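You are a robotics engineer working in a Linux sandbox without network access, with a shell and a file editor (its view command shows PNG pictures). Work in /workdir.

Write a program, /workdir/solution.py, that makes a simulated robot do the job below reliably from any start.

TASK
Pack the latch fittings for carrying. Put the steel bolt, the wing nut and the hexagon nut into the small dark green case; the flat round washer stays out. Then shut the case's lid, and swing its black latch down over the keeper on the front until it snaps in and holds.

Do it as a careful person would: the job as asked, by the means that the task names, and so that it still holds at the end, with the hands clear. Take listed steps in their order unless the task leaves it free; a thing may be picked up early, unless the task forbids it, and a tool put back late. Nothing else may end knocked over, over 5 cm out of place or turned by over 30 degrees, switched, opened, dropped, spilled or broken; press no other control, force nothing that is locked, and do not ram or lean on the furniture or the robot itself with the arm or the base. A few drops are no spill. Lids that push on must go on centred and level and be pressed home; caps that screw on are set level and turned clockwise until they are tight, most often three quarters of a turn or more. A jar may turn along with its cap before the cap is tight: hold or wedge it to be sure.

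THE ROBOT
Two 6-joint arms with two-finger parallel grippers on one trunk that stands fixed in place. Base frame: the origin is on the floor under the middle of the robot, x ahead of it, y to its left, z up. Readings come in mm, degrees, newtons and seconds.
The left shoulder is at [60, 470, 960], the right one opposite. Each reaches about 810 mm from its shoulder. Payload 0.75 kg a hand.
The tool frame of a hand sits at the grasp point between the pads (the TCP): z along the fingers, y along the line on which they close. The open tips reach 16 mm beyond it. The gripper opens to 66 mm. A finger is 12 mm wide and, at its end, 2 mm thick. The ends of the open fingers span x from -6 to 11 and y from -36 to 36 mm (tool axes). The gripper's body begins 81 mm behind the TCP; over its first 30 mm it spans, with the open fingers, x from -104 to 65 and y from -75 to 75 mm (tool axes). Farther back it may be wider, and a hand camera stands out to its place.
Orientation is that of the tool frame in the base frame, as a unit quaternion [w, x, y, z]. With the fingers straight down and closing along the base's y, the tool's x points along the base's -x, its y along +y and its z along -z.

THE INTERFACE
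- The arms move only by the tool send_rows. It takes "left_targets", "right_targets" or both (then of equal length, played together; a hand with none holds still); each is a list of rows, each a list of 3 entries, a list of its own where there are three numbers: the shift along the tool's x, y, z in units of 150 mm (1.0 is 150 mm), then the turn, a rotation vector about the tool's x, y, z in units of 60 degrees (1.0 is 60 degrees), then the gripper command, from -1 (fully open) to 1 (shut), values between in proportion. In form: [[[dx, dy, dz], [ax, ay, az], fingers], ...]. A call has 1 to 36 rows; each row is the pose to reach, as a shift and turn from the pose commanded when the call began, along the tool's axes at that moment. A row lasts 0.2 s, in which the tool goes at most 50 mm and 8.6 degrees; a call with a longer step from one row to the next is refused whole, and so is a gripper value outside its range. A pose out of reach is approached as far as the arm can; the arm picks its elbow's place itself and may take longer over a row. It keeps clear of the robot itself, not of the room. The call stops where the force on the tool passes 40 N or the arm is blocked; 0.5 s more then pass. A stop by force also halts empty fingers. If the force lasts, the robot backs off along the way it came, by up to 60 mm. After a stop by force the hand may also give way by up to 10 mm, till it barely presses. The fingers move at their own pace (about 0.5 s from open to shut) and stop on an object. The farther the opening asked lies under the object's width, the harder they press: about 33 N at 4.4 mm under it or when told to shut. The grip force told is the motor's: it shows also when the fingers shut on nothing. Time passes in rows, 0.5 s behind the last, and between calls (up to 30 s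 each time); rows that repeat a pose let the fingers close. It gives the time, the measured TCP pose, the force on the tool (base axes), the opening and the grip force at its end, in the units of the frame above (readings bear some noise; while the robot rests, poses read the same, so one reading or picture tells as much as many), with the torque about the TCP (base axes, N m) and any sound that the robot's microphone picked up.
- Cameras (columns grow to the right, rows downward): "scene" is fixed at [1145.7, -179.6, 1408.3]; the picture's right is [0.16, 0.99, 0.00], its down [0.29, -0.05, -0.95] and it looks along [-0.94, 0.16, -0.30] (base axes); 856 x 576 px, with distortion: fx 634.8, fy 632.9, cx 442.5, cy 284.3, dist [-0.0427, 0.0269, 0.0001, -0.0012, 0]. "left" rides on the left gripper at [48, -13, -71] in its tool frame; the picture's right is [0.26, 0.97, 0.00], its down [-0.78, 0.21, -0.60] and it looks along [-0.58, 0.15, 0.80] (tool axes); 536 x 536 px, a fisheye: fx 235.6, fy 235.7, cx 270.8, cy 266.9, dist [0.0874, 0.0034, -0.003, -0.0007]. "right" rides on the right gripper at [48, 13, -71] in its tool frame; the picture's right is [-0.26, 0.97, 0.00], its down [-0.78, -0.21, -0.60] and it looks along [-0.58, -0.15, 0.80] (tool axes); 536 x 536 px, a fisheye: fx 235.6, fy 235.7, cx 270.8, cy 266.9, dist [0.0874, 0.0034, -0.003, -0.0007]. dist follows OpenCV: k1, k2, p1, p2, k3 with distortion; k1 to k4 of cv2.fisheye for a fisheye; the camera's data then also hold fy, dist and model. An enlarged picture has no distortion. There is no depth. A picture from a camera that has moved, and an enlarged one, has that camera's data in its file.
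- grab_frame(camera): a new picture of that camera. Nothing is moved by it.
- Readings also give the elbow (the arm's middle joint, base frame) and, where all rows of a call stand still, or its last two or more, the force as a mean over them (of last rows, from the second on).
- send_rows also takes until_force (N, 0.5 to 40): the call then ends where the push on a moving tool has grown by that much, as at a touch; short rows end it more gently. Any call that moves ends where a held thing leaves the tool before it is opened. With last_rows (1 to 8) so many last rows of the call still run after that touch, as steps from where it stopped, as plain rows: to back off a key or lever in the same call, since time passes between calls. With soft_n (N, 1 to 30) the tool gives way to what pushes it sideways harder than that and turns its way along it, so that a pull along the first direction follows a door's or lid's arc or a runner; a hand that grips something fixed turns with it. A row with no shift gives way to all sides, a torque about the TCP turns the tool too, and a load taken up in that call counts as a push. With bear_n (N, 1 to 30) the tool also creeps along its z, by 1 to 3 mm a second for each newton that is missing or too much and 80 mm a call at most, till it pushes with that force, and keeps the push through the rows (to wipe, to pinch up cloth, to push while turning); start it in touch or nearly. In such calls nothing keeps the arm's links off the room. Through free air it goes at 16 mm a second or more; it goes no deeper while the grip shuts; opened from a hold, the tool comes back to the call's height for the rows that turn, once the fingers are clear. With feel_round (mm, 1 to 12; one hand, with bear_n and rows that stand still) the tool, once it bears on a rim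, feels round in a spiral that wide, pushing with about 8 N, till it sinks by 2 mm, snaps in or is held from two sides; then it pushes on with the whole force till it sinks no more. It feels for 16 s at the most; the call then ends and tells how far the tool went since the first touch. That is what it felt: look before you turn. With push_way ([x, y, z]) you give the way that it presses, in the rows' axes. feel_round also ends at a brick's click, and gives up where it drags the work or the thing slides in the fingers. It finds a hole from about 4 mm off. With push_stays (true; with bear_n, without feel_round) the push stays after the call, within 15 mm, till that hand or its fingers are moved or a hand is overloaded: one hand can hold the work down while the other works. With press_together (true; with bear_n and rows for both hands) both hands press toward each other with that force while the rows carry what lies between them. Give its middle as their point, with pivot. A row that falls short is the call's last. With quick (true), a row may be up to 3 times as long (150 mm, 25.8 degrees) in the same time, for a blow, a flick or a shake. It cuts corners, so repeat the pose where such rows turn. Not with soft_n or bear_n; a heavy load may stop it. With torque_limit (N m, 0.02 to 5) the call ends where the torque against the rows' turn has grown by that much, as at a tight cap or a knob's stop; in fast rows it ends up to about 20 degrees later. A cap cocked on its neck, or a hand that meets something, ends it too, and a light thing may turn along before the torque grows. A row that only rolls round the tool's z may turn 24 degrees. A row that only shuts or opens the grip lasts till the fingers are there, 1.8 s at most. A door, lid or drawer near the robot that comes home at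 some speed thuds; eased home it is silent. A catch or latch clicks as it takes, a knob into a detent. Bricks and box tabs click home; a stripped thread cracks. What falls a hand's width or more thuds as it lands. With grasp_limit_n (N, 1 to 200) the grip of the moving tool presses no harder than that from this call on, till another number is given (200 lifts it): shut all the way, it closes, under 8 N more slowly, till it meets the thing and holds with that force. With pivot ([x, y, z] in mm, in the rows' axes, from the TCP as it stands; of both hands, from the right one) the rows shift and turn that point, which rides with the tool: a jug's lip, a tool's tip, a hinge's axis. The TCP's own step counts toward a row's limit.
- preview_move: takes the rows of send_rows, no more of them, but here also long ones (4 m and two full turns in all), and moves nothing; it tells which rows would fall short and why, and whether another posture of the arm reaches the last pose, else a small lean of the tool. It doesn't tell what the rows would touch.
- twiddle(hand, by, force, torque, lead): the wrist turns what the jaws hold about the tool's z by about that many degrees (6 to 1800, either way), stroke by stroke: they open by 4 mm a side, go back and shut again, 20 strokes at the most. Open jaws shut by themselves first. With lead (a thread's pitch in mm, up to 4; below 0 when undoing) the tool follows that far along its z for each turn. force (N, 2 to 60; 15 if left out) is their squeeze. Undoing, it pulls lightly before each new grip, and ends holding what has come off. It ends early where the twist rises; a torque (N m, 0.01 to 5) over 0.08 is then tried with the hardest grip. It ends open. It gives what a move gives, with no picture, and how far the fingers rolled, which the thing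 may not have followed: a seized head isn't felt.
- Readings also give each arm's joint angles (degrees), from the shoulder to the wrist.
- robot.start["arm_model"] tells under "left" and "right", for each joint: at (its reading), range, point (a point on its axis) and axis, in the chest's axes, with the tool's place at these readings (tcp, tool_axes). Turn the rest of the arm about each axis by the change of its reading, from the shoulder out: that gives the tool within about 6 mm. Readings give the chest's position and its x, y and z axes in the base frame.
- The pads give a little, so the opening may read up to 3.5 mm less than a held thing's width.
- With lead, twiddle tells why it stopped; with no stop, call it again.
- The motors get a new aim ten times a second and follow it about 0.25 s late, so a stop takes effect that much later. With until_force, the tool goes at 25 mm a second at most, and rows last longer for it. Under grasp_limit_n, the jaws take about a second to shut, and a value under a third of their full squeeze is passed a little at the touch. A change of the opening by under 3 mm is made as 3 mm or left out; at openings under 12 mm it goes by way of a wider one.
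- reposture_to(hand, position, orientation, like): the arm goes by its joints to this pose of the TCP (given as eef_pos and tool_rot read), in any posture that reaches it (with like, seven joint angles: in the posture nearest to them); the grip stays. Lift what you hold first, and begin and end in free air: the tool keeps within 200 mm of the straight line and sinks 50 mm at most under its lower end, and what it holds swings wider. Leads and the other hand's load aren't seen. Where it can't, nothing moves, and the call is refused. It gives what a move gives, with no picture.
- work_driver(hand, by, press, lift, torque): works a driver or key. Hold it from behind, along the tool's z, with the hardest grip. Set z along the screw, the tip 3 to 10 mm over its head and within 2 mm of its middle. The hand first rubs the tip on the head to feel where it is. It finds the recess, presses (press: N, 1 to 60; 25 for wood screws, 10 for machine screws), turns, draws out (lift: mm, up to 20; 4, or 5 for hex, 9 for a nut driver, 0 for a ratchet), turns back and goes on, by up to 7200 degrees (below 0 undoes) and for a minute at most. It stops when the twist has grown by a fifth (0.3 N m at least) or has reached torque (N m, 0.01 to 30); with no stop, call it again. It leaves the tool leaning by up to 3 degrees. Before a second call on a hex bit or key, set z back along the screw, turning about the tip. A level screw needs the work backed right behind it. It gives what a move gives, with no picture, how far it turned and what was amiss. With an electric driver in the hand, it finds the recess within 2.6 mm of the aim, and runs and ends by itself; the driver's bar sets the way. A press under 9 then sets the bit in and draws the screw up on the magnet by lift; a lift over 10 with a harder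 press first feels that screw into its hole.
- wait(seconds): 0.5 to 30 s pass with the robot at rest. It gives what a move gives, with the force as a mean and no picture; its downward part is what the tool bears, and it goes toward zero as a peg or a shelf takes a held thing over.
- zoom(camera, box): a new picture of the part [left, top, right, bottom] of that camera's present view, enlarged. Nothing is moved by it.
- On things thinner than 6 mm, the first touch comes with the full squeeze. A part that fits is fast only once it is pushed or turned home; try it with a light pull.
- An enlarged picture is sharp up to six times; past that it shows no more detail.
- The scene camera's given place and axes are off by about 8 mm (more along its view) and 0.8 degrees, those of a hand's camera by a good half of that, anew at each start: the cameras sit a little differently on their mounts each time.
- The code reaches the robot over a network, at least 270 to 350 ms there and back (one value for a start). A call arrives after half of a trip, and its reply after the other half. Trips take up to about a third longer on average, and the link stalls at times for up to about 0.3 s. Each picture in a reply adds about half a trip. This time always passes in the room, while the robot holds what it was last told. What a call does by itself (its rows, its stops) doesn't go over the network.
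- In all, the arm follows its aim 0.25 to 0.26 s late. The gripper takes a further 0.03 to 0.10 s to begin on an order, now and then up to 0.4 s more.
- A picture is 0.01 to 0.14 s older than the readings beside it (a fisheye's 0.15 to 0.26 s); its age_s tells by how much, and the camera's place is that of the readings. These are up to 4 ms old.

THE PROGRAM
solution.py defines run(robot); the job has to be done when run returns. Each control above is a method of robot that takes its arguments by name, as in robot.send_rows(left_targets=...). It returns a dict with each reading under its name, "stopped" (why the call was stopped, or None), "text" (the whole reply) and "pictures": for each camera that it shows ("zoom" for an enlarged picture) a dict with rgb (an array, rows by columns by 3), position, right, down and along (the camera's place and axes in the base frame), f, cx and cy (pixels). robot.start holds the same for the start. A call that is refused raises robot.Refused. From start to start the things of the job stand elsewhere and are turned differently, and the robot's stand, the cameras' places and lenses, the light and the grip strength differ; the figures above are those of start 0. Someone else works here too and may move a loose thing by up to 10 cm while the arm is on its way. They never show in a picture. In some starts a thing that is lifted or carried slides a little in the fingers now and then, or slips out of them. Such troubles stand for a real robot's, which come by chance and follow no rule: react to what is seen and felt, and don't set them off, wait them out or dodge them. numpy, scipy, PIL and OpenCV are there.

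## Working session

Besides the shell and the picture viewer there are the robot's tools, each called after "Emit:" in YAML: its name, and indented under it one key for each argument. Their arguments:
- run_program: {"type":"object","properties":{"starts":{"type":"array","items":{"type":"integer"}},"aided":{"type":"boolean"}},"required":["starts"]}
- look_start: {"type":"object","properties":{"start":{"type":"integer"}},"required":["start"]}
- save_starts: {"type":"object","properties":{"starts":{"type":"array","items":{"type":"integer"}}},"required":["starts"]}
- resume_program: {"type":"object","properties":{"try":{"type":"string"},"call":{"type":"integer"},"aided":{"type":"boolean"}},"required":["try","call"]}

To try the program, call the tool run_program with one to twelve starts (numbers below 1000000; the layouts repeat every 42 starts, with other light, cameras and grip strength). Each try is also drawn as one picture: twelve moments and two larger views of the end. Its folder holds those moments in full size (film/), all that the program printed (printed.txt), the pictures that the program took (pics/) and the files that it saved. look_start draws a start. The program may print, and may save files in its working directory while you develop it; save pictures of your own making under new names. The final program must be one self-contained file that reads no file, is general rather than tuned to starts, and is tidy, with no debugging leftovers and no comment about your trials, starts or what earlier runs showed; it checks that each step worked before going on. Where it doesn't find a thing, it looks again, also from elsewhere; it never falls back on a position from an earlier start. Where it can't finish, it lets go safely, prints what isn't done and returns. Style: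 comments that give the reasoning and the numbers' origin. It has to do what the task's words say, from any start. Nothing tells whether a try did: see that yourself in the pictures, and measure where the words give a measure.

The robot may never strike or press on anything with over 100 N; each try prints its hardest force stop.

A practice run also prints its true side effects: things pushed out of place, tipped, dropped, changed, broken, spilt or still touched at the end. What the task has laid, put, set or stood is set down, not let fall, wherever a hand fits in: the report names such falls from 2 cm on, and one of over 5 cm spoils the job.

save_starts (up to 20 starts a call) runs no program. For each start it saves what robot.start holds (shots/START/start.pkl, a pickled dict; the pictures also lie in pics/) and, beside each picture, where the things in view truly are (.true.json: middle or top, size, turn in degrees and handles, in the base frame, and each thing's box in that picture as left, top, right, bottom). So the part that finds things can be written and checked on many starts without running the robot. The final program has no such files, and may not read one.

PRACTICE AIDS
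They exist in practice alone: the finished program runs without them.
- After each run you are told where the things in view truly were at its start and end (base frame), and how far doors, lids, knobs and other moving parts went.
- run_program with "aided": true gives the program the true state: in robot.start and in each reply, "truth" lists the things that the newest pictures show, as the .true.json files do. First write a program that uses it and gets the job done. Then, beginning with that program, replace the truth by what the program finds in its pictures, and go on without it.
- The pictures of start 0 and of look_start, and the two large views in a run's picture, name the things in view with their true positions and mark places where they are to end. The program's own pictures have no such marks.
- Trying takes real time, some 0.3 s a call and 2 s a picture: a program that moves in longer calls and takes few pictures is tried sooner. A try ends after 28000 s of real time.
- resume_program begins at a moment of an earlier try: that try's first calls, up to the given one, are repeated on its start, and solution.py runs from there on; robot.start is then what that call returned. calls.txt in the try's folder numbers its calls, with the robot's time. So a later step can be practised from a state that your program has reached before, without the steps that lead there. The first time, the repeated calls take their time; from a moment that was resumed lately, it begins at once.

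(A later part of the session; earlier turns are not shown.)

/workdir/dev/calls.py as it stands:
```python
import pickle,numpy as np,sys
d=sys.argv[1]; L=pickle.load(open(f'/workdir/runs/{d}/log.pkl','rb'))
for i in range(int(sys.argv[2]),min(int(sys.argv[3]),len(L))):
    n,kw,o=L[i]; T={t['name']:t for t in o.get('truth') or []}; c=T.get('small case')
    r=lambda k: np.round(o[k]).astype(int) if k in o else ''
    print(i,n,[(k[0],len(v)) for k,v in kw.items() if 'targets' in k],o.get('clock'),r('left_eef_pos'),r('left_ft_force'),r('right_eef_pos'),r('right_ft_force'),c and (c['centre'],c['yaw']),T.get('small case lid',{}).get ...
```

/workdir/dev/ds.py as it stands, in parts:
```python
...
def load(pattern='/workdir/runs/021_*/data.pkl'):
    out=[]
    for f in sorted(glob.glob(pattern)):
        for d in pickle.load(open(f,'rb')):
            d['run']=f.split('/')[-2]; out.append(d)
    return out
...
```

Emit:
run_program:
  starts: [0,3,10,23,25,58]
  aided: true

```text
start 0: the program ran to its end; ended at 659 s after 257 calls; force stops 0; side effects: wing nut is still touched; picture: runs/035_start0/film.png
truly, at the start (base frame, mm): bolt middle [360.0, 289.0, 930.0], turned 89.0 degrees; small case middle [405.0, 66.0, 958.0], turned -84.0 degrees; wing nut middle [292.0, -53.0, 931.0], turned 144.0 degrees; nut middle [473.0, 324.0, 925.0], turned 71.0 degrees; small case lid middle [507.0, 77.0, 1054.0], turned to 105.0 degrees (shut 0.0, open 105.0); small case latch middle [526.0, 79.0, 1139.0], turned to 80.0 degrees (shut 0.0, open 80.0); glue spreader middle [575.0, 655.0, 1021.0], turned -65.0 degrees; used sanding disc middle [535.0, 505.0, 851.0], turned -90.0 degrees; grinder pad middle [535.0, 505.0, 844.0], turned to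 0.0 degrees (shut 0.0, open 360.0); cut-off glue bottle middle [575.0, 655.0, 885.0], turned -90.0 degrees
truly, at the end (base frame, mm): small case middle [427.0, 65.0, 958.0], turned -84.0 degrees; wing nut middle [115.0, 41.0, 839.0], turned 44.0 degrees; small case lid middle [432.0, 66.0, 1015.0], turned to -0.0 degrees (shut 0.0, open 105.0); small case latch middle [359.0, 58.0, 987.0], turned to -0.0 degrees (shut 0.0, open 80.0); used sanding disc middle [535.0, 505.0, 851.0], turned -90.0 degrees; grinder pad middle [535.0, 505.0, 844.0], turned to 0.0 degrees (shut 0.0, open 360.0)
truly, parts that move: small case lid turns from 0 (shut) to 105 (open) degrees: 105 at the start, -0 to 105 on the way, -0 at the end; small case latch turns from 0 (shut) to 80 (open) degrees: 80 at the start, -0 to 80 on the way, -0 at the end; grinder pad turns from 0 (shut) to 360 (open) degrees: 0 at the start, 0 to 0 on the way, 0 at the end
['bolt', 'wing nut', 'nut'] ['click'] 258 129 1270

start 3: the program ran to its end; ended at 910 s after 381 calls; force stops 0; side effects: none; picture: runs/035_start3/film.png
truly, at the start (base frame, mm): bolt middle [421.0, 170.0, 930.0], turned 46.0 degrees; small case middle [472.0, -43.0, 958.0], turned -91.0 degrees; wing nut middle [524.0, -256.0, 931.0], turned 85.0 degrees; nut middle [603.0, 152.0, 925.0], turned 17.0 degrees; small case lid middle [575.0, -45.0, 1054.0], turned to 105.0 degrees (shut 0.0, open 105.0); small case latch middle [593.0, -45.0, 1139.0], turned to 80.0 degrees (shut 0.0, open 80.0); glue spreader middle [575.0, 555.0, 1021.0], turned -65.0 degrees; used sanding disc middle [535.0, 405.0, 851.0], turned -90.0 degrees; grinder pad middle [535.0, 405.0, 844.0], turned to 0.0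 degrees (shut 0.0, open 360.0); cut-off glue bottle middle [575.0, 555.0, 885.0], turned -90.0 degrees; washer middle [500.0, -210.0, 922.0], turned -90.0 degrees; laminate chip middle [390.0, -365.0, 751.0], turned -30.0 degrees; laminate chip middle [475.0, 485.0, 751.0], turned -65.0 degrees
truly, at the end (base frame, mm): bolt middle [455.0, -21.0, 934.0], turned -178.0 degrees; small case middle [456.0, -43.0, 958.0], turned -89.0 degrees; wing nut middle [505.0, -325.0, 755.0], turned -109.0 degrees; nut middle [460.0, -51.0, 933.0], turned 145.0 degrees; small case lid middle [559.0, -42.0, 1054.0], turned to 105.0 degrees (shut 0.0, open 105.0); small case latch middle [577.0, -42.0, 1139.0], turned to 80.0 degrees (shut 0.0, open 80.0); glue spreader middle [575.0, 555.0, 1021.0], turned -65.0 degrees; used sanding disc middle [535.0, 405.0, 851.0], turned -90.0 degrees; grinder pad middle [535.0, 405.0, 844.0], turned to 0.0 degrees (shut 0.0, open 360.0); cut-off glue bottle middle [575.0, 555.0, 885.0], turned -90.0 degrees; washer middle [498.0, -210.0, 922.0], turned -86.0 degrees; laminate chip middle [390.0, -365.0, 751.0], turned -30.0 degrees; laminate chip middle [475.0, 485.0, 751.0], turned -65.0 degrees
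truly, parts that move: small case lid turns from 0 (shut) to 105 (open) degrees: 105 at the start, 105 to 105 on the way, 105 at the end; small case latch turns from 0 (shut) to 80 (open) degrees: 80 at the start, 80 to 80 on the way, 80 at the end; grinder pad turns from 0 (shut) to 360 (open) degrees: 0 at the start, 0 to 0 on the way, 0 at the end
UNFINISHED not in the case: wing nut
['bolt', 'nut'] ['thud', 'thud, thud'] 382 237 1573

start 10: the program ran to its end; ended at 522 s after 191 calls; force stops 0; side effects: none; picture: runs/035_start10/film.png
truly, at the start (base frame, mm): bolt middle [321.0, 223.0, 930.0], turned -148.0 degrees; small case middle [351.0, -39.0, 958.0], turned -95.0 degrees; wing nut middle [475.0, -132.0, 931.0], turned 150.0 degrees; nut middle [609.0, 142.0, 925.0], turned -26.0 degrees; small case lid middle [454.0, -47.0, 1054.0], turned to 105.0 degrees (shut 0.0, open 105.0); small case latch middle [472.0, -49.0, 1139.0], turned to 80.0 degrees (shut 0.0, open 80.0); glue spreader middle [575.0, 555.0, 1021.0], turned -65.0 degrees; used sanding disc middle [535.0, 405.0, 851.0], turned -90.0 degrees; grinder pad middle [535.0, 405.0, 844.0], turned to 0.0 degrees (shut 0.0, open 360.0); cut-off glue bottle middle [575.0, 555.0, 885.0], turned -90.0 degrees; washer middle [500.0, -210.0, 922.0], turned -90.0 degrees; laminate chip middle [390.0, -365.0, 751.0], turned -30.0 degrees; laminate chip middle [475.0, 485.0, 751.0], turned -65.0 degrees
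truly, at the end (base frame, mm): small case middle [378.0, -49.0, 958.0], turned -98.0 degrees; small case lid middle [383.0, -50.0, 1015.0], turned to -0.0 degrees (shut 0.0, open 105.0); small case latch middle [311.0, -40.0, 987.0], turned to -0.0 degrees (shut 0.0, open 80.0); glue spreader middle [575.0, 555.0, 1021.0], turned -65.0 degrees; used sanding disc middle [535.0, 405.0, 851.0], turned -90.0 degrees; cut-off glue bottle middle [575.0, 555.0, 885.0], turned -90.0 degrees; washer middle [500.0, -210.0, 922.0], turned -90.0 degrees; laminate chip middle [390.0, -365.0, 751.0], turned -30.0 degrees
truly, parts that move: small case lid turns from 0 (shut) to 105 (open) degrees: 105 at the start, -0 to 105 on the way, -0 at the end; small case latch turns from 0 (shut) to 80 (open) degrees: 80 at the start, -0 to 80 on the way, -0 at the end; grinder pad turns from 0 (shut) to 360 (open) degrees: 0 at the start, 0 to 0 on the way, 0 at the end
['bolt', 'wing nut', 'nut'] ['click'] 192 59 886

start 23: the program ran to its end; ended at 399 s after 136 calls; force stops 2, the hardest at 57 N; side effects: none; picture: runs/035_start23/film.png
truly, at the start (base frame, mm): bolt middle [306.0, 244.0, 930.0], turned 66.0 degrees; small case middle [410.0, 49.0, 958.0], turned -92.0 degrees; wing nut middle [501.0, -112.0, 931.0], turned -122.0 degrees; nut middle [501.0, 167.0, 925.0], turned 30.0 degrees; small case lid middle [513.0, 46.0, 1054.0], turned to 105.0 degrees (shut 0.0, open 105.0); small case latch middle [531.0, 45.0, 1139.0], turned to 80.0 degrees (shut 0.0, open 80.0); glue spreader middle [575.0, 605.0, 1021.0], turned -65.0 degrees; used sanding disc middle [535.0, 455.0, 851.0], turned -90.0 degrees; grinder pad middle [535.0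, 455.0, 844.0], turned to 0.0 degrees (shut 0.0, open 360.0); cut-off glue bottle middle [575.0, 605.0, 885.0], turned -90.0 degrees; washer middle [500.0, -160.0, 922.0], turned -90.0 degrees; laminate chip middle [390.0, -315.0, 751.0], turned -30.0 degrees; laminate chip middle [475.0, 535.0, 751.0], turned -65.0 degrees
truly, at the end (base frame, mm): bolt middle [411.0, 32.0, 934.0], turned 173.0 degrees; small case middle [427.0, 42.0, 958.0], turned -94.0 degrees; wing nut middle [421.0, 74.0, 935.0], turned 18.0 degrees; nut middle [437.0, 55.0, 929.0], turned 121.0 degrees; small case lid middle [432.0, 42.0, 1015.0], turned to -0.0 degrees (shut 0.0, open 105.0); small case latch middle [359.0, 46.0, 987.0], turned to -0.0 degrees (shut 0.0, open 80.0); used sanding disc middle [535.0, 455.0, 851.0], turned -90.0 degrees; cut-off glue bottle middle [575.0, 605.0, 885.0], turned -90.0 degrees; washer middle [501.0, -161.0, 922.0], turned -90.0 degrees; laminate chip middle [390.0, -315.0, 751.0], turned -30.0 degrees
truly, parts that move: small case lid turns from 0 (shut) to 105 (open) degrees: 105 at the start, -0 to 105 on the way, -0 at the end; small case latch turns from 0 (shut) to 80 (open) degrees: 80 at the start, -0 to 80 on the way, -0 at the end; grinder pad turns from 0 (shut) to 360 (open) degrees: 0 at the start, 0 to 0 on the way, 0 at the end
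['bolt', 'wing nut', 'nut'] ['click'] 137 35 726

start 25: the program ran to its end; ended at 653 s after 252 calls; force stops 2, the hardest at 43 N; side effects: none; picture: runs/035_start25/film.png
truly, at the start (base frame, mm): bolt middle [292.0, 135.0, 930.0], turned -6.0 degrees; small case middle [379.0, -4.0, 958.0], turned -82.0 degrees; wing nut middle [351.0, -123.0, 931.0], turned -36.0 degrees; nut middle [366.0, 163.0, 925.0], turned 111.0 degrees; small case lid middle [481.0, 10.0, 1054.0], turned to 105.0 degrees (shut 0.0, open 105.0); small case latch middle [499.0, 13.0, 1139.0], turned to 80.0 degrees (shut 0.0, open 80.0); glue spreader middle [575.0, 555.0, 1021.0], turned -65.0 degrees; used sanding disc middle [535.0, 405.0, 851.0], turned -90.0 degrees; grinder pad middle [535.0, 405.0, 844.0], turned to 0.0 degrees (shut 0.0, open 360.0); cut-off glue bottle middle [575.0, 555.0, 885.0], turned -90.0 degrees; washer middle [500.0, -210.0, 922.0], turned -90.0 degrees; laminate chip middle [390.0, -365.0, 751.0], turned -30.0 degrees; laminate chip middle [475.0, 485.0, 751.0], turned -65.0 degrees
truly, at the end (base frame, mm): small case middle [395.0, -1.0, 958.0], turned -83.0 degrees; small case lid middle [400.0, -1.0, 1015.0], turned to -0.0 degrees (shut 0.0, open 105.0); small case latch middle [328.0, -9.0, 987.0], turned to -0.0 degrees (shut 0.0, open 80.0); used sanding disc middle [535.0, 405.0, 851.0], turned -90.0 degrees; grinder pad middle [535.0, 405.0, 844.0], turned to 0.0 degrees (shut 0.0, open 360.0); cut-off glue bottle middle [575.0, 555.0, 885.0], turned -90.0 degrees; washer middle [501.0, -211.0, 922.0], turned -90.0 degrees; laminate chip middle [390.0, -365.0, 751.0], turned -30.0 degrees; laminate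 chip middle [475.0, 485.0, 751.0], turned -65.0 degrees
truly, parts that move: small case lid turns from 0 (shut) to 105 (open) degrees: 105 at the start, -0 to 105 on the way, -0 at the end; small case latch turns from 0 (shut) to 80 (open) degrees: 80 at the start, -0 to 80 on the way, -0 at the end; grinder pad turns from 0 (shut) to 360 (open) degrees: 0 at the start, 0 to 0 on the way, 0 at the end; grinder switch slides from 0 (shut) to 11 (open) mm: 0 at the start, 0 to 0 on the way, 0 at the end
['bolt', 'wing nut', 'nut'] ['click'] 253 107 1111

start 58: the program ran to its end; ended at 828 s after 337 calls; force stops 0; side effects: none; picture: runs/035_start58/film.png
truly, at the start (base frame, mm): bolt middle [337.0, 265.0, 930.0], turned 176.0 degrees; small case middle [359.0, 15.0, 958.0], turned -84.0 degrees; wing nut middle [479.0, -172.0, 931.0], turned 30.0 degrees; nut middle [547.0, 170.0, 925.0], turned -71.0 degrees; small case lid middle [461.0, 25.0, 1054.0], turned to 105.0 degrees (shut 0.0, open 105.0); small case latch middle [480.0, 27.0, 1139.0], turned to 80.0 degrees (shut 0.0, open 80.0); glue spreader middle [575.0, 655.0, 1021.0], turned -65.0 degrees; used sanding disc middle [535.0, 505.0, 851.0], turned -90.0 degrees; grinder pad middle [535.0, 505.0, 844.0], turned to 0.0 degrees (shut 0.0, open 360.0); cut-off glue bottle middle [575.0, 655.0, 885.0], turned -90.0 degrees
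truly, at the end (base frame, mm): bolt middle [375.0, 8.0, 933.0], turned 24.0 degrees; small case middle [359.0, 14.0, 958.0], turned -84.0 degrees; wing nut middle [419.0, -179.0, 931.0], turned -84.0 degrees; nut middle [373.0, 30.0, 929.0], turned -178.0 degrees; small case lid middle [462.0, 24.0, 1054.0], turned to 105.0 degrees (shut 0.0, open 105.0); small case latch middle [480.0, 26.0, 1139.0], turned to 80.0 degrees (shut 0.0, open 80.0); glue spreader middle [575.0, 655.0, 1021.0], turned -65.0 degrees; used sanding disc middle [535.0, 505.0, 851.0], turned -90.0 degrees; grinder pad middle [535.0, 505.0, 844.0], turned to 0.0 degrees (shut 0.0, open 360.0); cut-off glue bottle middle [575.0, 655.0, 885.0], turned -90.0 degrees
truly, parts that move: small case lid turns from 0 (shut) to 105 (open) degrees: 105 at the start, 105 to 105 on the way, 105 at the end; small case latch turns from 0 (shut) to 80 (open) degrees: 80 at the start, 80 to 80 on the way, 80 at the end; grinder pad turns from 0 (shut) to 360 (open) degrees: 0 at the start, 0 to 0 on the way, 0 at the end
UNFINISHED not in the case: wing nut
['nut', 'bolt'] ['thud', 'thud'] 338 224 1463
```

```bash
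cd /workdir && for s in 58 23; do echo "=== $s"; grep -v "\] case" runs/035_start$s/notes.txt | grep -v "examine.* \[\]$" | grep -v "  touch\|mount" | cut -c1-190 | head -75; done
```

```text
=== 58
[5 p3] examine right [ 487.5 -168.5] [('wing nut', False, 4.6, array([ 482.5, -170.6,   29.5]), 17)]
[6 p4] examine right [ 508.5 -108.5] [('washer', False, 6.3, array([ 503.9, -107.3,   -1.5]), 19)]
[7 p5] examine right [309. 274.] [('bolt', False, 7.5, array([341.3, 269.7, 176.3]), 27)]
[17 p12] examine left [561. 169.] [('nut', False, 4.9, array([556.6, 171.7,  50.6]), 10)]
[19 p13] grasp bolt left 0.0 [-3.7 -0.  -0. ] 54 34
[21 p14] examine left [341.3 269.7] [('bolt', False, 7.3, array([346.7, 265.3, 177. ]), 9)]
[24 p14] gripped bolt 8.4
[25 p14] placing 0.2 [42.8  6.5  5.4 99. ] [ 3.2 18.1 -0.1]
[27 p14]    REPLY None ['heard: thud']
[28 p14] INJECT drop 31 32 [ 351.9   88.4 1081.8]
[28 p14] DROPPED bolt [  1.5  74.4 145.1]
[30 p15]    TRUE bolt [337.0, 265.0, 930.0] -> [403.0, 148.0, 929.0] 30.0 60
[30 p15] grasp wing nut right 0.6 [29.4  0.2 -0. ] 43 30
[33 p16]    TRUE wing nut [479.0, -172.0, 931.0] -> [453.0, -85.0, 931.0] 33.0 0
[35 p18] examine right [459.  -78.5] [('wing nut', False, 6.4, array([456.3, -82.1,  33.5]), 10)]
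[35 p18] grasp wing nut right 2.1 [ 49.5 -38.1  11.5] 49 11
[37 p19] examine right [456.3 -82.1] [('wing nut', False, 6.3, array([455.9, -82. ,  32.5]), 11)]
[42 p19] gripped wing nut 11.6
[43 p19] placing 0.8 [36.5  6.7 12.7 23.7] [  25.2   -6.5 -170.3]
[45 p19]    REPLY None ['heard: thud']
[46 p19] INJECT drop 12 33 [ 411.4 -124.5 1040.9]
[46 p19] DROPPED wing nut [  37.8 -141.2  103.8]
[48 p20]    TRUE wing nut [453.0, -85.0, 931.0] -> [419.0, -179.0, 931.0] -84.0 180
[49 p21] examine right [ 426.  -177.5] [('nut', False, 4.2, array([ 426.4, -177.8,    6.7]), 11)]
[56 p26] examine left [435.  161.5] [('bolt', False, 7.4, array([401.9, 147.7,  26.8]), 8)]
[61 p31] examine left [655.5 382. ] [('bolt', False, 3.6, array([671. , 403.7,  87.4]), 12)]
[164 p111] grasp nut left 0.1 [-68.9 -15.1   0.2] 39 31
[167 p112] examine left [556.6 171.7] [('nut', False, 4.3, array([554.3, 174.4,  -6.7]), 10)]
[172 p112] gripped nut 15.4
[173 p112] placing 0.3 [38.7  6.9  7.1  2.4] [  12.5   12.8 -118.9]
[175 p113]    TRUE nut [547.0, 170.0, 925.0] -> [360.0, 28.0, 1020.0] -177.0 23
[181 p113]   down [ 0.4  1.6 -1.3] 15.4
[182 p113] packed nut
[185 p114]    TRUE nut [360.0, 28.0, 1020.0] -> [373.0, 30.0, 929.0] -178.0 0
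[186 p115] inside [('nut', False, 6.5, array([14.5, 14.8]))]
[195 p122] examine left [655.5 382. ] [('bolt', False, 3.3, array([666.5, 401.7,  92. ]), 11)]
[206 p131] grasp bolt left 0.6 [-143.7  -40.6   -1.2] 38 12
[209 p132] examine left [401.9 147.7] [('bolt', False, 8.1, array([401.3, 144.2,  27.6]), 10)]
[214 p132] gripped bolt 8.4
[215 p132] placing 1.4 [38.9  6.7 16.2  6.6] [  2.6 -11.9  17.3]
[217 p133]    TRUE bolt [403.0, 148.0, 929.0] -> [363.0, 14.0, 1034.0] 26.0 79
[221 p133]   down [-0.6  0.8 -0.8] 8.4
[222 p133] packed bolt
[225 p134]    TRUE bolt [363.0, 14.0, 1034.0] -> [375.0, 8.0, 933.0] 24.0 60
[336 p224] UNFINISHED not in the case: wing nut
=== 23
[5 p3] examine right [ 504.  -123.5] [('wing nut', False, 6.4, array([ 502.3, -124.3,   55.2]), 18)]
[6 p4] examine right [ 501. -176.] [('washer', False, 7.3, array([ 499.6, -172.7,   -0.2]), 17)]
[17 p12] examine left [495.  164.5] [('nut', False, 4.7, array([491.9, 167. ,  31.8]), 10)]
[18 p13] examine left [285.  221.5] [('bolt', False, 6.8, array([293.8, 240.3,  67. ]), 9)]
[20 p14] grasp bolt left 0.0 [67.2 -0.1 -0. ] 49 34
[22 p15] examine left [293.8 240.3] [('bolt', False, 6.5, array([298. , 242.4,  66.4]), 10)]
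[26 p15]    REPLY stopped in row 1 (left hand): the force on the tool passed its limit at 57 N (the readings are from after the stop); the commanded pose is now the measured one []
[26 p15] gripped bolt 19.7
[27 p15] placing 0.1 [39.8  6.9  4.8 99. ] [  -0.5   17.8 -179.8]
[30 p15] INJECT drop 17 31 [ 328.7  209.  1022.5]
[30 p15] DROPPED bolt [-85.8 157.9  85.5]
[32 p16]    TRUE bolt [306.0, 244.0, 930.0] -> [340.0, 211.0, 930.0] 20.0 0
[33 p17] examine left [319.5 211. ] [('bolt', False, 5.6, array([325.6, 211.5,  21.1]), 11)]
[33 p17] grasp bolt left 0.0 [21.2  0.4 -1.3] 59 12
[35 p18] examine left [325.6 211.5] [('bolt', False, 6.1, array([331.7, 211.1,  22.7]), 11)]
[38 p18]    REPLY stopped in row 1 (left hand): the force on the tool passed its limit at 51 N (the readings are from after the stop); the commanded pose is now the measured one []
[38 p18] gripped bolt 22.3
[40 p18] grasp bolt left 0.0 [22.6  1.2 -2.8] 59 12
[42 p19] examine left [331.7 211.1] [('bolt', False, 6.6, array([331.3, 211.4,  20.7]), 11)]
[45 p19] gripped bolt 8.4
[46 p19] placing 0.8 [35.2  6.5 12.1 99. ] [ -1.2 -12.6 177.2]
[49 p20]    TRUE bolt [340.0, 212.0, 930.0] -> [396.0, 40.0, 1015.0] 176.0 14
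[53 p20]   down [-0.6  1.2 -1.8] 8.4
[54 p20] packed bolt
[55 p20] grasp wing nut right 4.2 [53.3 -9.1  2. ] 40 12
[59 p21]    TRUE bolt [396.0, 40.0, 1015.0] -> [399.0, 38.0, 934.0] 175.0 0
[59 p21] examine right [ 502.3 -124.3] [('wing nut', False, 6.9, array([ 497.2, -119.9,   56.5]), 10)]
[64 p21] gripped wing nut 11.6
[65 p21] placing 6.8 [30.8  2.7 20.9 -9. ] [ 13.5 -22.   85.4]
[68 p21] INJECT drop 10 14 [ 392.9   -8.7 1077.6]
[68 p21] DROPPED wing nut [-10.2 -55.9 140.3]
[70 p22]    TRUE wing nut [501.0, -113.0, 931.0] -> [407.0, 77.0, 935.0] -8.0 0
[70 p22] grasp nut left 0.1 [91.7 18.5  0.1] 60 12
[73 p23] examine left [491.9 167. ] [('nut', False, 5.0, array([497.5, 157. ,  29.7]), 9)]
[76 p23] gripped nut 15.4
[77 p23] placing 0.3 [42.1  7.1  8.5  2.6] [ 14.   14.1 119.1]
[80 p24]    TRUE nut [502.0, 166.0, 925.0] -> [419.0, 64.0, 1021.0] 116.0 16
[81 p24]   down [-0.4 -0.3 -0.5] 15.4
[82 p24] packed nut
[86 p25]    TRUE wing nut [407.0, 77.0, 935.0] -> [408.0, 80.0, 935.0] 18.0 0
[86 p25]    TRUE nut [419.0, 64.0, 1021.0] -> [423.0, 62.0, 929.0] 122.0 0
[87 p26] inside [('bolt', False, 7.2, array([ -5.4, -11.2])), ('nut', False, 6.2, array([11.3, 14.3])), ('wing nut', False, 5.5, array([-5.2, 32.5]))]
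[87 p26] sweep left 0.2 37 14 [ 14.7   6.6 -25.1   0. ]
[96 p29] latch left [(0.0, 44, 6), (0.0, 40, 12)]
[107 p32]   squeeze 0 (array([-74.,   3.,  45.]), array([ 2., 17., -3.])) (array([60., -2., 80.]), array([-5.,  3., -1.])) [416.0, 48.0, 958.0] -92.0 t0 lid -0.0 latch 5.7
[108 p32]   squeeze 5 (array([-71.,   2.,  46.]), array([-3., 12., -4.])) (array([59., -3., 80.]), array([-8.,  8.,  2.])) [419.0, 48.0, 958.0] -92.0 t0 lid -0.0 latch 5.2
[109 p32]   released (array([-71.,   2.,  45.]), array([ 0., 21., -0.])) (array([60., -4., 80.]), array([-21.,   8.,  -1.])) [419.0, 48.0, 958.0] -92.0 t0 lid -0.0 latch 5.4
[109 p32] INJECT short squeeze
[114 p32] latch left [(0.0, 41, 6), (0.0, 44, 12)]
[116 p33]    TRUE bolt [399.0, 38.0, 934.0] -> [407.0, 38.0, 934.0] 174.0 0
[116 p33]    TRUE small case [411.0, 48.0, 958.0] -> [419.0, 48.0, 958.0] -92.0 0
[116 p33]    TRUE wing nut [408.0, 80.0, 935.0] -> [416.0, 79.0, 935.0] 18.0 0
[116 p33]    TRUE nut [423.0, 61.0, 929.0] -> [431.0, 61.0, 929.0] 122.0 0
[126 p35]   squeeze 0 (array([-74.,   4.,  44.]), array([ 3., 28., -1.])) (array([60., -3., 83.]), array([-16.,   7.,  -1.])) [426.0, 48.0, 958.0] -93.0 t0 lid -0.0 latch 5.7
[127 p35]   squeeze 5 (array([-72.,   1.,  44.]), array([-0., 28., -1.])) (array([59., -4., 82.]), array([-17.,  12.,   2.])) [427.0, 47.0, 958.0] -93.0 t0 lid -0.0 latch 5.2
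[128 p35]   squeeze 10 (array([-70.,   1.,  44.]), array([-7., 12., -4.])) (array([60., -5., 82.]), array([-15.,  13.,   2.])) [428.0, 47.0, 958.0] -94.0 t0 lid -0.0 latch 4.5
[129 p35]   squeeze 15 (array([-70.,  -2.,  44.]), array([-11.,  18.,  -2.])) (array([60., -6., 81.]), array([-9., 13.,  3.])) [428.0, 47.0, 958.0] -94.0 t0 lid -0.0 latch 3.9
[130 p35]    REPLY None ['heard: click']
[130 p35]   squeeze 21 (array([-65.,  -8.,  38.]), array([-12.,  29.,  -2.])) (array([ 58., -10.,  81.]), array([6., 6., 5.])) [427.0, 42.0, 958.0] -94.0 t0 lid -0.0 latch -0.0
[131 p35]   released (array([-65.,  -9.,  39.]), array([-3., -7., -5.])) (array([ 58., -10.,  79.]), array([12., -5.,  4.])) [427.0, 42.0, 959.0] -94.0 t0 lid 0.3 latch -0.0
```

```bash
cd /workdir && python dev/calls.py 035_start23 22 27 | cut -c1-150; python dev/calls.py 035_start23 35 39 | cut -c1-150; grep "touch" runs/035_start23/notes.txt | head -8; for s in 25 10 0; do echo "=== $s"; grep -v "\] case" runs/035_start$s/notes.txt | grep -v "examine.* \[\]$" | grep -v "  touch\|mount\|squeeze\|  down\|placing" | cut -c1-150 | tail -n +6 | head -42; done
```

```text
22 zoom [] None     ([410.0, 49.0, 958.0], -92.0) 105.0 80.0  
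23 send_rows [('l', 2)] 56.2 [305 254 980] [-9  6 -2] [ 304 -462 1154] [ 2  1 -8] ([410.0, 49.0, 958.0], -92.0) 105.0 80.0  
24 send_rows [('l', 2)] 57.5 [306 254 982] [-3  2 -6] [ 304 -462 1154] [  0   1 -10] ([410.0, 49.0, 958.0], -92.0) 105.0 80.0  
25 send_rows [('l', 8)] 60.0 [306 257 937] [ 2  0 39] [ 304 -462 1154] [ 0  1 -8] ([410.0, 49.0, 958.0], -92.0) 105.0 80.0  
26 send_rows [('l', 3)] 61.1 [304 256 937] [-3  1 -1] [ 304 -462 1154] [ 1 -1  2] ([410.0, 49.0, 958.0], -92.0) 105.0 80.0  stopped in row 1 (left han
35 zoom [] None     ([410.0, 49.0, 958.0], -92.0) 105.0 80.0  
36 send_rows [('l', 2)] 88.2 [340 225 980] [ 11 -11   3] [ 304 -462 1154] [0 1 2] ([410.0, 49.0, 958.0], -92.0) 105.0 80.0  
37 send_rows [('l', 8)] 90.6 [341 222 937] [-1  0 36] [ 304 -462 1154] [ 2 -1  2] ([410.0, 49.0, 958.0], -92.0) 105.0 80.0  
38 send_rows [('l', 3)] 91.7 [342 221 936] [ 0 -1  0] [ 304 -462 1154] [ 1 -1  2] ([410.0, 49.0, 958.0], -92.0) 105.0 80.0  stopped in row 1 (left han
[25 p15]   touch 5 [-2.  -1.8 -9.9] 9.9
[37 p18]   touch 5 [ -0.9  -1.2 -10.1] 10.2
[44 p19]   touch 5 [ 1.8 -1.9 -9.4] 9.5
[63 p21]   touch 5 [-2.4 -1.4 -4. ] 4.2
[75 p23]   touch 5 [ 1.2 -0.2 -3.5] 3.6
=== 25
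[32 p22] examine left [290.4 136.3] [('bolt', False, 4.9, array([288.5, 131.3, 351.8]), 12)]
[35 p22] gripped bolt 8.4
[38 p23]    TRUE bolt [292.0, 135.0, 930.0] -> [382.0, 19.0, 1019.0] 6.0 3
[44 p23] packed bolt
[45 p23] grasp wing nut right 0.8 [-40.8  18.4   7.7] 66 12
[49 p24]    TRUE bolt [382.0, 19.0, 1019.0] -> [385.0, 1.0, 932.0] 6.0 60
[49 p24] examine right [ 357.8 -126.5] [('wing nut', False, 4.9, array([ 351.4, -122.6,  143.7]), 12)]
[54 p24]    REPLY stopped in row 4 (right hand): the force on the tool passed its limit at 43 N (the readings are from after the stop); the commanded 
[55 p24] gripped wing nut 11.8
[58 p24]    REPLY None ['heard: thud']
[59 p24] INJECT drop 21 33 [ 371.2 -123.4 1054.2]
[59 p24] DROPPED wing nut [ -36.  -113.1  117.5]
[61 p25]    TRUE wing nut [351.0, -123.0, 931.0] -> [407.0, -108.0, 926.0] 110.0 114
[106 p61] examine right [ 406.5 -104. ] [('wing nut', True, 3.6, array([ 407. , -108.1,  106.1]), 9)]
[112 p67] grasp wing nut right 0.4 [-73.7  15.5   1. ] 65 12
[114 p68] examine right [ 407.  -108.1] [('wing nut', True, 4.4, array([ 405.5, -108.5,  111.2]), 10)]
[119 p68] gripped wing nut 9.7
[122 p68]    REPLY None ['heard: thud']
[123 p68] INJECT drop 22 34 [ 405.4 -120.8 1053.7]
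[123 p68] DROPPED wing nut [   2.1 -113.7  117.2]
[125 p69]    TRUE wing nut [407.0, -108.0, 926.0] -> [369.0, -102.0, 926.0] -77.0 114
[126 p70] examine right [ 379.5 -105.5] [('wing nut', True, 3.3, array([ 375. , -101.8,  284.3]), 11)]
[128 p72] grasp wing nut right 0.7 [-82.6  16.6   0. ] 55 10
[130 p73] examine right [ 375.  -101.8] [('wing nut', True, 4.0, array([376.1, -99.7, 284.5]), 12)]
[135 p73] gripped wing nut 10.0
[139 p74]    TRUE wing nut [369.0, -102.0, 926.0] -> [378.0, -13.0, 1015.0] 175.0 90
[144 p74] packed wing nut
[145 p74] grasp nut left 0.6 [52.  -0.1 -0.1] 61 20
[149 p75]    TRUE wing nut [378.0, -13.0, 1015.0] -> [391.0, -15.0, 931.0] 180.0 90
[149 p75] examine left [372.5 167.1] [('nut', False, 5.0, array([373.5, 162.3,  46.8]), 10)]
[152 p75]    REPLY stopped in row 1 (left hand): the force on the tool passed its limit at 41 N (the readings are from after the stop); the commanded 
[152 p75] gripped nut 0.0
[154 p75] grasp nut left 0.6 [-73.1  -0.   -0. ] 60 15
[156 p76]    TRUE nut [366.0, 163.0, 925.0] -> [445.0, 212.0, 925.0] 111.0 0
[158 p78] examine left [462. 214.] [('nut', False, 4.0, array([457. , 212.6,   1.7]), 11)]
[158 p78] grasp nut left 0.6 [61.7  0.3  0. ] 56 34
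[160 p79] examine left [457.  212.6] [('nut', False, 5.6, array([452.6, 212.6,  47.5]), 11)]
[164 p79] gripped nut 15.2
[168 p80]    TRUE nut [445.0, 212.0, 925.0] -> [373.0, 10.0, 1018.0] -113.0 7
[173 p80] packed nut
[178 p81]    TRUE nut [373.0, 10.0, 1018.0] -> [380.0, 2.0, 941.0] -113.0 4
[179 p82] inside [('bolt', False, 5.3, array([6.4, 2.5])), ('wing nut', True, 5.0, array([  9.2, -19. ]))]
=== 10
[22 p15] examine left [323.5 235.1] [('bolt', False, 6.4, array([327.1, 234.1, 212.6]), 10)]
[25 p15] gripped bolt 8.4
[28 p15]    REPLY None ['heard: thud']
[29 p15] INJECT drop 4 13 [ 331.3  208.3 1045.4]
[29 p15] DROPPED bolt [-32.6 241.4 108.4]
[31 p16]    TRUE bolt [321.0, 223.0, 930.0] -> [322.0, 106.0, 929.0] 129.0 60
[37 p21] examine left [340.5  86.5] [('bolt', False, 5.5, array([329.1, 109.6, 123.9]), 8)]
[37 p21] grasp bolt left 1.0 [-56.4  -4.6  -0.9] 65 12
[39 p22] examine left [329.1 109.6] [('bolt', False, 6.5, array([327.9, 110.1, 124.9]), 10)]
[42 p22] gripped bolt 8.4
[45 p23]    TRUE bolt [322.0, 106.0, 929.0] -> [361.0, -27.0, 1034.0] -3.0 69
[52 p23] packed bolt
[53 p23] grasp wing nut right 1.3 [-42.1  34.9  10. ] 35 11
[57 p24]    TRUE bolt [361.0, -27.0, 1034.0] -> [377.0, -44.0, 934.0] -18.0 0
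[57 p24] examine right [ 475.4 -117.2] [('wing nut', False, 6.5, array([ 480. , -130.2,  150.5]), 10)]
[63 p24] gripped wing nut 11.8
[66 p24]    REPLY None ['heard: thud']
[67 p24] INJECT drop 11 36 [ 414.4 -219.5 1166. ]
[67 p24] DROPPED wing nut [  67.6 -170.8  233.1]
[69 p25]    TRUE wing nut [475.0, -132.0, 931.0] -> [620.0, -119.0, 926.0] -128.0 114
[76 p30] examine left [ 621.  -111.5] [('wing nut', True, 4.1, array([ 623.8, -113.1,   43.5]), 10)]
[76 p30] grasp wing nut right 0.4 [ 42.8 -36.1  -1.6] 39 22
[79 p31] examine right [ 623.8 -113.1] [('wing nut', True, 3.7, array([ 622.3, -118.4,   48.5]), 12)]
[84 p31] gripped wing nut 10.5
[88 p32]    TRUE wing nut [620.0, -119.0, 926.0] -> [339.0, -50.0, 1029.0] 11.0 104
[92 p32] packed wing nut
[93 p32] grasp nut left 1.3 [-23.3 -26.3  -0.1] 39 27
[97 p33]    TRUE wing nut [339.0, -50.0, 1029.0] -> [340.0, -45.0, 935.0] 7.0 70
[97 p33] examine left [608.1 153.1] [('nut', False, 5.9, array([605.9, 151.9,  36.6]), 9)]
[101 p33] gripped nut 15.3
[105 p34]    TRUE nut [609.0, 142.0, 925.0] -> [368.0, -54.0, 1028.0] 152.0 48
[111 p34] packed nut
[117 p35]    TRUE nut [368.0, -54.0, 1028.0] -> [378.0, -70.0, 933.0] 89.0 90
[118 p36] inside [('bolt', False, 4.4, array([19.8, -2. ]))]
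[137 p50] sweep left 0.6 28 13 [ 13.8   5.7 -21.5   0.7]
[149 p53] latch right [(0.0, 40, 6), (0.0, 51, 12)]
[163 p56]   released (array([-74.,  -8.,  55.]), array([-3.,  5., -5.])) (array([57.,  4., 75.]), array([-19., -11.,  -2.])) [356.0, -39.0, 958.0] -94
[168 p56] latch right [(0.0, 40, 6), (0.0, 52, 12)]
[170 p57]    TRUE bolt [378.0, -44.0, 934.0] -> [391.0, -52.0, 934.0] -20.0 0
[170 p57]    TRUE small case [351.0, -39.0, 958.0] -> [364.0, -46.0, 958.0] -97.0 0
[170 p57]    TRUE wing nut [340.0, -45.0, 935.0] -> [352.0, -51.0, 935.0] 5.0 70
[170 p57]    TRUE nut [378.0, -70.0, 933.0] -> [389.0, -78.0, 933.0] 87.0 90
=== 0
[22 p15] examine left [359.2 280.3] [('bolt', False, 6.2, array([358.2, 275.5,  88.6]), 10)]
[26 p15] gripped bolt 8.3
[29 p15]    REPLY None ['heard: thud']
[30 p15] INJECT drop 16 34 [ 371.9  257.9 1052. ]
[30 p15] DROPPED bolt [-13.9 192.9 115. ]
[32 p16]    TRUE bolt [360.0, 289.0, 930.0] -> [378.0, 266.0, 930.0] 55.0 0
[33 p17] examine left [367.5 250. ] [('bolt', False, 5.6, array([371.1, 255.1,  55.9]), 11)]
[33 p17] grasp bolt left 0.0 [-124.2   -0.    -0. ] 61 25
[36 p18] examine left [371.1 255.1] [('bolt', False, 6.2, array([376.8, 259.3,  55.6]), 11)]
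[40 p18] gripped bolt 8.3
[43 p19]    TRUE bolt [378.0, 266.0, 930.0] -> [405.0, 54.0, 1025.0] 4.0 4
[49 p19] packed bolt
[50 p19] grasp wing nut left 0.1 [-34.1 -15.    1.5] 40 12
[53 p20]    TRUE bolt [405.0, 54.0, 1025.0] -> [415.0, 42.0, 932.0] 2.0 60
[53 p20] examine left [289.1 -59.5] [('wing nut', False, 5.8, array([291.4, -56.2, 144.7]), 9)]
[57 p20] gripped wing nut 11.7
[60 p20]    REPLY None ['heard: thud']
[61 p20] INJECT drop 22 36 [ 339.9   34.2 1066.6]
[61 p20] DROPPED wing nut [-64.6 -17.3 129.9]
[63 p21]    TRUE wing nut [292.0, -53.0, 931.0] -> [115.0, 41.0, 839.0] 44.0 90
[63 p21] grasp nut left 0.0 [-50.7  -0.    0. ] 60 34
[65 p22] examine left [472.9 320.2] [('nut', False, 4.5, array([472.1, 319.1,  11.5]), 11)]
[69 p22] gripped nut 15.2
[72 p23]    TRUE nut [473.0, 324.0, 925.0] -> [408.0, 79.0, 1018.0] -53.0 2
[78 p23] packed nut
[81 p24]    TRUE nut [408.0, 79.0, 1018.0] -> [406.0, 81.0, 929.0] -52.0 0
[82 p25] inside [('bolt', False, 7.2, array([ -6.5, -25.7])), ('nut', False, 6.6, array([ 1., 17.]))]
[199 p120] sweep right 0.7 34 13 [ 15.1   7.1 -17.2  33.8]
[211 p123] latch left [(0.0, 45, 6), (0.0, 57, 12)]
[227 p126]   released (array([-74.,  -1.,  45.]), array([ 2., 20., -2.])) (array([59., -4., 79.]), array([-16.,   9.,  -0.])) [413.0, 67.0, 958.0] -84
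[232 p126] latch left [(0.0, 40, 6), (0.0, 58, 12)]
[234 p127]    TRUE bolt [416.0, 42.0, 932.0] -> [424.0, 43.0, 932.0] 2.0 60
[234 p127]    TRUE small case [406.0, 66.0, 958.0] -> [413.0, 67.0, 958.0] -84.0 0
[234 p127]    TRUE nut [406.0, 82.0, 929.0] -> [413.0, 84.0, 929.0] -53.0 0
[251 p129]    REPLY None ['heard: click']
[252 p129]   released (array([-70.,  -8.,  42.]), array([ 1., 12., -2.])) (array([ 58., -12.,  76.]), array([-5.,  2.,  4.])) [422.0, 64.0, 958.0] -84
```

```bash
cd /workdir && ls runs/035_start58/pics | head -40 | tr '\n' ' '; cat dev/t_show.py; cat dev/calls.py
```

```text
000_left.json 000_left.png 000_right.json 000_right.png 000_scene.json 000_scene.png 002_right.json 002_right.png 005_right.json 005_right.png 006_zoom.json 006_zoom.png 007_zoom.json 007_zoom.png 008_zoom.json 008_zoom.png 010_zoom.json 010_zoom.png 011_zoom.json 011_zoom.png 012_zoom.json 012_zoom.png 014_zoom.json 014_zoom.png 017_right.json 017_right.png 021_left.json 021_left.png 022_zoom.json 022_zoom.png 025_left.json 025_left.png 028_zoom.json 028_zoom.png 040_left.json 040_left.png 044_zoom.json 044_zoom.png 045_right.json 045_right.png exec(open('/workdir/dev/zooms.py').read())
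def draw(Z,m,col,im):
    v=Z['sight'].view(m.fit.params); e=m.shape.edges(v.inverse().p,0.5)
    for x,y in Z['sight'].picture.pixels(v.out(e[:,0])): cv2.circle(im,(int(round(x)),int(round(y))),1,col,-1)
ims=[]
for a in sys.argv[1:]:
    d,p,k=a.split(':'); Z=[z for z in pictures(d) if z['pic']==int(p)][0]
    m=match_shapes(Z['sight'],[SHAPES[int(k)]],Z['spot'],28)[0]; im=Z['sight'].picture.rgb.astype(np.uint8).copy()
    draw(Z,m,(255,0,0),im); t=Z['truth'][m.name]
    print(a,im.shape,round(m.score,1),m.place,t['centre'],t['yaw'],t['tilt'],Z['spot'],m.fit.params[:6]-Z['sight'].error, m.name=='bolt' and round(m.ripple(Z['sight'].picture,Z['sight'].view(m.fit.params)),3))
    c=Z['sight'].pixels(m.frame.out(m.shape.middle)).astype(int); h=int(42*Z['sight'].picture.focal[0]/np.linalg.norm(Z['sight'].camera().p-m.frame.p))
    im=np.pad(im,((h,h),(h,h),(0,0)))[c[1]:c[1]+2*h,c[0]:c[0]+2*h]
    ims.append(cv2.resize(im,(480,480),interpolation=cv2.INTER_CUBIC)[...,::-1].copy())
mont(ims,'/workdir/dev/show.png',3)
import pickle,numpy as np,sys
d=sys.argv[1]; L=pickle.load(open(f'/workdir/runs/{d}/log.pkl','rb'))
for i in range(int(sys.argv[2]),min(int(sys.argv[3]),len(L))):
    n,kw,o=L[i]; T={t['name']:t for t in o.get('truth') or []}; c=T.get('small case')
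    r=lambda k: np.round(o[k]).astype(int) if k in o else ''
    print(i,n,[(k[0],len(v)) for k,v in kw.items() if 'targets' in k],o.get('clock'),r('left_eef_pos'),r('left_ft_force'),r('right_eef_pos'),r('right_ft_force'),c and (c['centre'],c['yaw']),T.get('small case lid',{}).get('now'),T.get('small case latch',{}).get('now'),o.get('heard') or '',o.get('stopped') or '')
```

```bash
cd /workdir && python - <<'E'
import glob,re,pickle,numpy as np
rows=[]
for d in sorted(glob.glob('runs/03[2345]_*')):
    L=pickle.load(open(d+'/log.pkl','rb')); prev=None
    for l in open(d+'/notes.txt'):
        m=re.match(r'\[(\d+) p\d+\]\s+touch (\d+) \[.*\] (\S+)',l)
        if m:
            i=int(m[1]); n,kw,o=L[i]; h='left' if 'left_targets' in kw else 'right'
            p=np.array(o[h+'_eef_pos']); r=np.hypot(p[0]-60,abs(p[1])-470 if (p[1]>0)==(h=='left') else abs(p[1])+470)
            rows.append((d[5:],int(m[2]),float(m[3]),o[h+'_ft_force'][2],r,len(kw[h+'_targets'])))
A=np.array([r[1:] for r in rows])
for dep in (5,10,15):
    B=A[A[:,0]==dep]; print(dep,len(B),len(B) and np.percentile(B[:,1],[0,5,25,50,75,95,100]).round(1),len(B) and np.percentile(B[:,2],[0,5,25,50,75,95,100]).round(1))
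B=A[(A[:,0]==5)&(A[:,4]>4)]
for lo,hi in ((250,350),(350,400),(400,450),(450,500),(500,550),(550,700)):
    C=B[(B[:,3]>=lo)&(B[:,3]<hi)]
    if len(C): print(lo,len(C),'off',np.percentile(C[:,1],[0,25,50,75,100]).round(1),'F',np.percentile(C[:,2],[0,25,50,75,100]).round(0),'k',np.polyfit(C[:,1],C[:,2],1).round(1))
print([r for r in rows if r[3]>24])
E
```

```text
5 158 [-3.   0.3  1.5  2.3  4.2 10.7 20.6] [-1.9  0.9  9.8 17.1 21.  27.3 39.2]
10 2 [-3.1 -3.1 -3.  -2.9 -2.8 -2.7 -2.7] [16.1 17.2 21.7 27.2 32.8 37.3 38.4]
15 0 0 0
250 7 off [-3.   1.7  2.3  3.4  9.9] F [19. 22. 24. 27. 39.] k [ 1.6 21.3]
350 24 off [-1.4  1.3  2.1  3.2 13.5] F [-2. 19. 21. 24. 36.] k [ 0.1 21.2]
400 27 off [0.2 1.8 3.  4.4 8.1] F [15. 20. 20. 22. 27.] k [ 0.8 18.2]
450 17 off [ 0.9  2.4  3.2  8.2 20.6] F [ 5. 16. 19. 21. 35.] k [ 1.  13.5]
500 16 off [ 0.   1.8  3.   4.7 17.6] F [ 6. 12. 16. 18. 26.] k [ 0.4 13.7]
550 44 off [-1.7  1.1  2.   3.1 13.4] F [-2.  2.  8. 15. 22.] k [0.6 6.9]
[('032_start13', 10, -3.1, 38.4, np.float64(264.9195538271949), 2), ('032_start41', 5, 2.4, 24.5, np.float64(343.39331676664875), 8), ('032_start41', 5, 5.1, 30.9, np.float64(438.9774595580051), 3), ('033_start15', 5, 20.6, 34.9, np.float64(472.89749417817814), 8), ('033_start16', 5, 3.4, 25.1, np.float64(361.59347339242726), 8), ('033_start2', 5, 4.0, 27.4, np.float64(358.9315533635905), 8), ('033_start5', 5, 4.5, 27.1, np.float64(337.1957443385073), 8), ('034_start27', 5, 8.1, 27.3, np.float64(412.2341567604509), 8), ('034_start29', 5, 3.2, 25.4, np.float64(372.78181286108907), 8), ('034_start29', 5, 17.5, 25.5, np.float64(537.6921981952128), 8), ('034_start30', 5, 14.9, 28.7, np.float64(537.2369402786819), 4), ('034_start37', 5, 7.3, 26.8, np.float64(397.52389865264706), 8), ('034_start51', 5, 2.3, 26.4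, np.float64(331.78627156650106), 8), ('035_start23', 5, 9.9, 39.2, np.float64(325.36510261550796), 8), ('035_start23', 5, 10.2, 36.3, np.float64(374.68111775214936), 8), ('035_start23', 5, 9.5, 35.6, np.float64(373.5390207193888), 8), ('035_start25', 5, 5.2, 25.2, np.float64(402.7972318673503), 8), ('035_start25', 5, 17.3, 29.0, np.float64(453.18748879464886), 8), ('035_start25', 5, 9.0, 24.2, np.float64(493.9381843915289), 8), ('035_start25', 5, 3.4, 24.6, np.float64(436.6817720033663), 8)]
```

```bash
cd /workdir && grep -H -A2 -E "touch 5 .* (9|1[0-9]|2[0-9])\.[0-9]$" runs/03[2345]_*/notes.txt | cut -c6-150 | sed 's#/notes.txt##' | grep -v "^$" | head -60
```

```text
032_start13:[45 p30]   touch 5 [ 1.   2.1 -8.9] 9.2
032_start13-[47 p30]   touch 5 [ 1.3  2.2 -7.6] 8.0
032_start13-[48 p30] gripped bolt 8.3
033_start15:[31 p21]   touch 5 [ -0.8   2.7 -20.6] 20.6
033_start15-[32 p21] gripped bolt 8.2
033_start15-[33 p21] placing 4.9 [31.6  4.3 24.  99. ] [ 11.5  21.7 -90.3]
033_start15:[67 p27]   touch 5 [-3.5  2.3 -8.8] 9.4
033_start15-[68 p27] gripped nut 15.3
033_start15-[69 p27] placing 1.2 [39.6  6.3 15.   2.2] [ 33.7  13.5 -64.9]
034_start29:[50 p18]   touch 5 [  0.    4.1 -18.4] 17.5
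034_start29-[51 p18] gripped wing nut 11.5
034_start29-[52 p18] placing 0.3 [41.2  6.6  8.2  7.8] [ 11.3 -15.7  -2.1]
034_start30:[29 p18]   touch 5 [-11.3  -8.6 -12.1] 17.6
034_start30:[31 p18]   touch 5 [-11.8  -7.6  -9.2] 14.9
034_start30-[32 p18] gripped bolt 8.6
034_start30-[33 p18] placing 1.4 [37.8  6.8 14.8 99. ] [  -4.7    5.5 -175.1]
034_start31:[23 p14]   touch 5 [  1.    1.2 -13.5] 13.5
034_start31-[24 p14] gripped bolt 8.4
034_start31-[25 p14] placing 0.1 [39.1  6.9  4.7 99. ] [  -1.2   17.7 -179.4]
034_start39:[26 p14]   touch 5 [ -8.4  -3.6 -10.4] 13.4
034_start39-[27 p14] gripped bolt 18.1
034_start39-[28 p14] placing 0.6 [36.4  7.1 11.1 99. ] [ -9.1 -14.2  -4.9]
035_start23:[25 p15]   touch 5 [-2.  -1.8 -9.9] 9.9
035_start23-[26 p15]    REPLY stopped in row 1 (left hand): the force on the tool passed its limit at 57 N (the readings are from after
035_start23-[26 p15] gripped bolt 19.7
035_start23:[37 p18]   touch 5 [ -0.9  -1.2 -10.1] 10.2
035_start23-[38 p18]    REPLY stopped in row 1 (left hand): the force on the tool passed its limit at 51 N (the readings are from after
035_start23-[38 p18] gripped bolt 22.3
035_start23:[44 p19]   touch 5 [ 1.8 -1.9 -9.4] 9.5
035_start23-[45 p19] gripped bolt 8.4
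035_start23-[46 p19] placing 0.8 [35.2  6.5 12.1 99. ] [ -1.2 -12.6 177.2]
035_start25:[52 p24]   touch 5 [  2.4   5.6 -17. ] 17.3
035_start25-[54 p24]    REPLY stopped in row 4 (right hand): the force on the tool passed its limit at 43 N (the readings are from afte
035_start25:[54 p24]   touch 5 [  3.6   5.5 -15. ] 15.9
035_start25-[55 p24] gripped wing nut 11.8
035_start25-[56 p24] placing 0.5 [43.3  6.8 10.2  6.6] [ 12.1 -15.4   0.1]
035_start25:[118 p68]   touch 5 [ 2.8  2.1 -8.6] 9.0
035_start25-[119 p68] gripped wing nut 9.7
035_start25-[120 p68] placing 0.5 [42.8  6.6 10.3 10. ] [ 12.  -17.7  -0.7]
```

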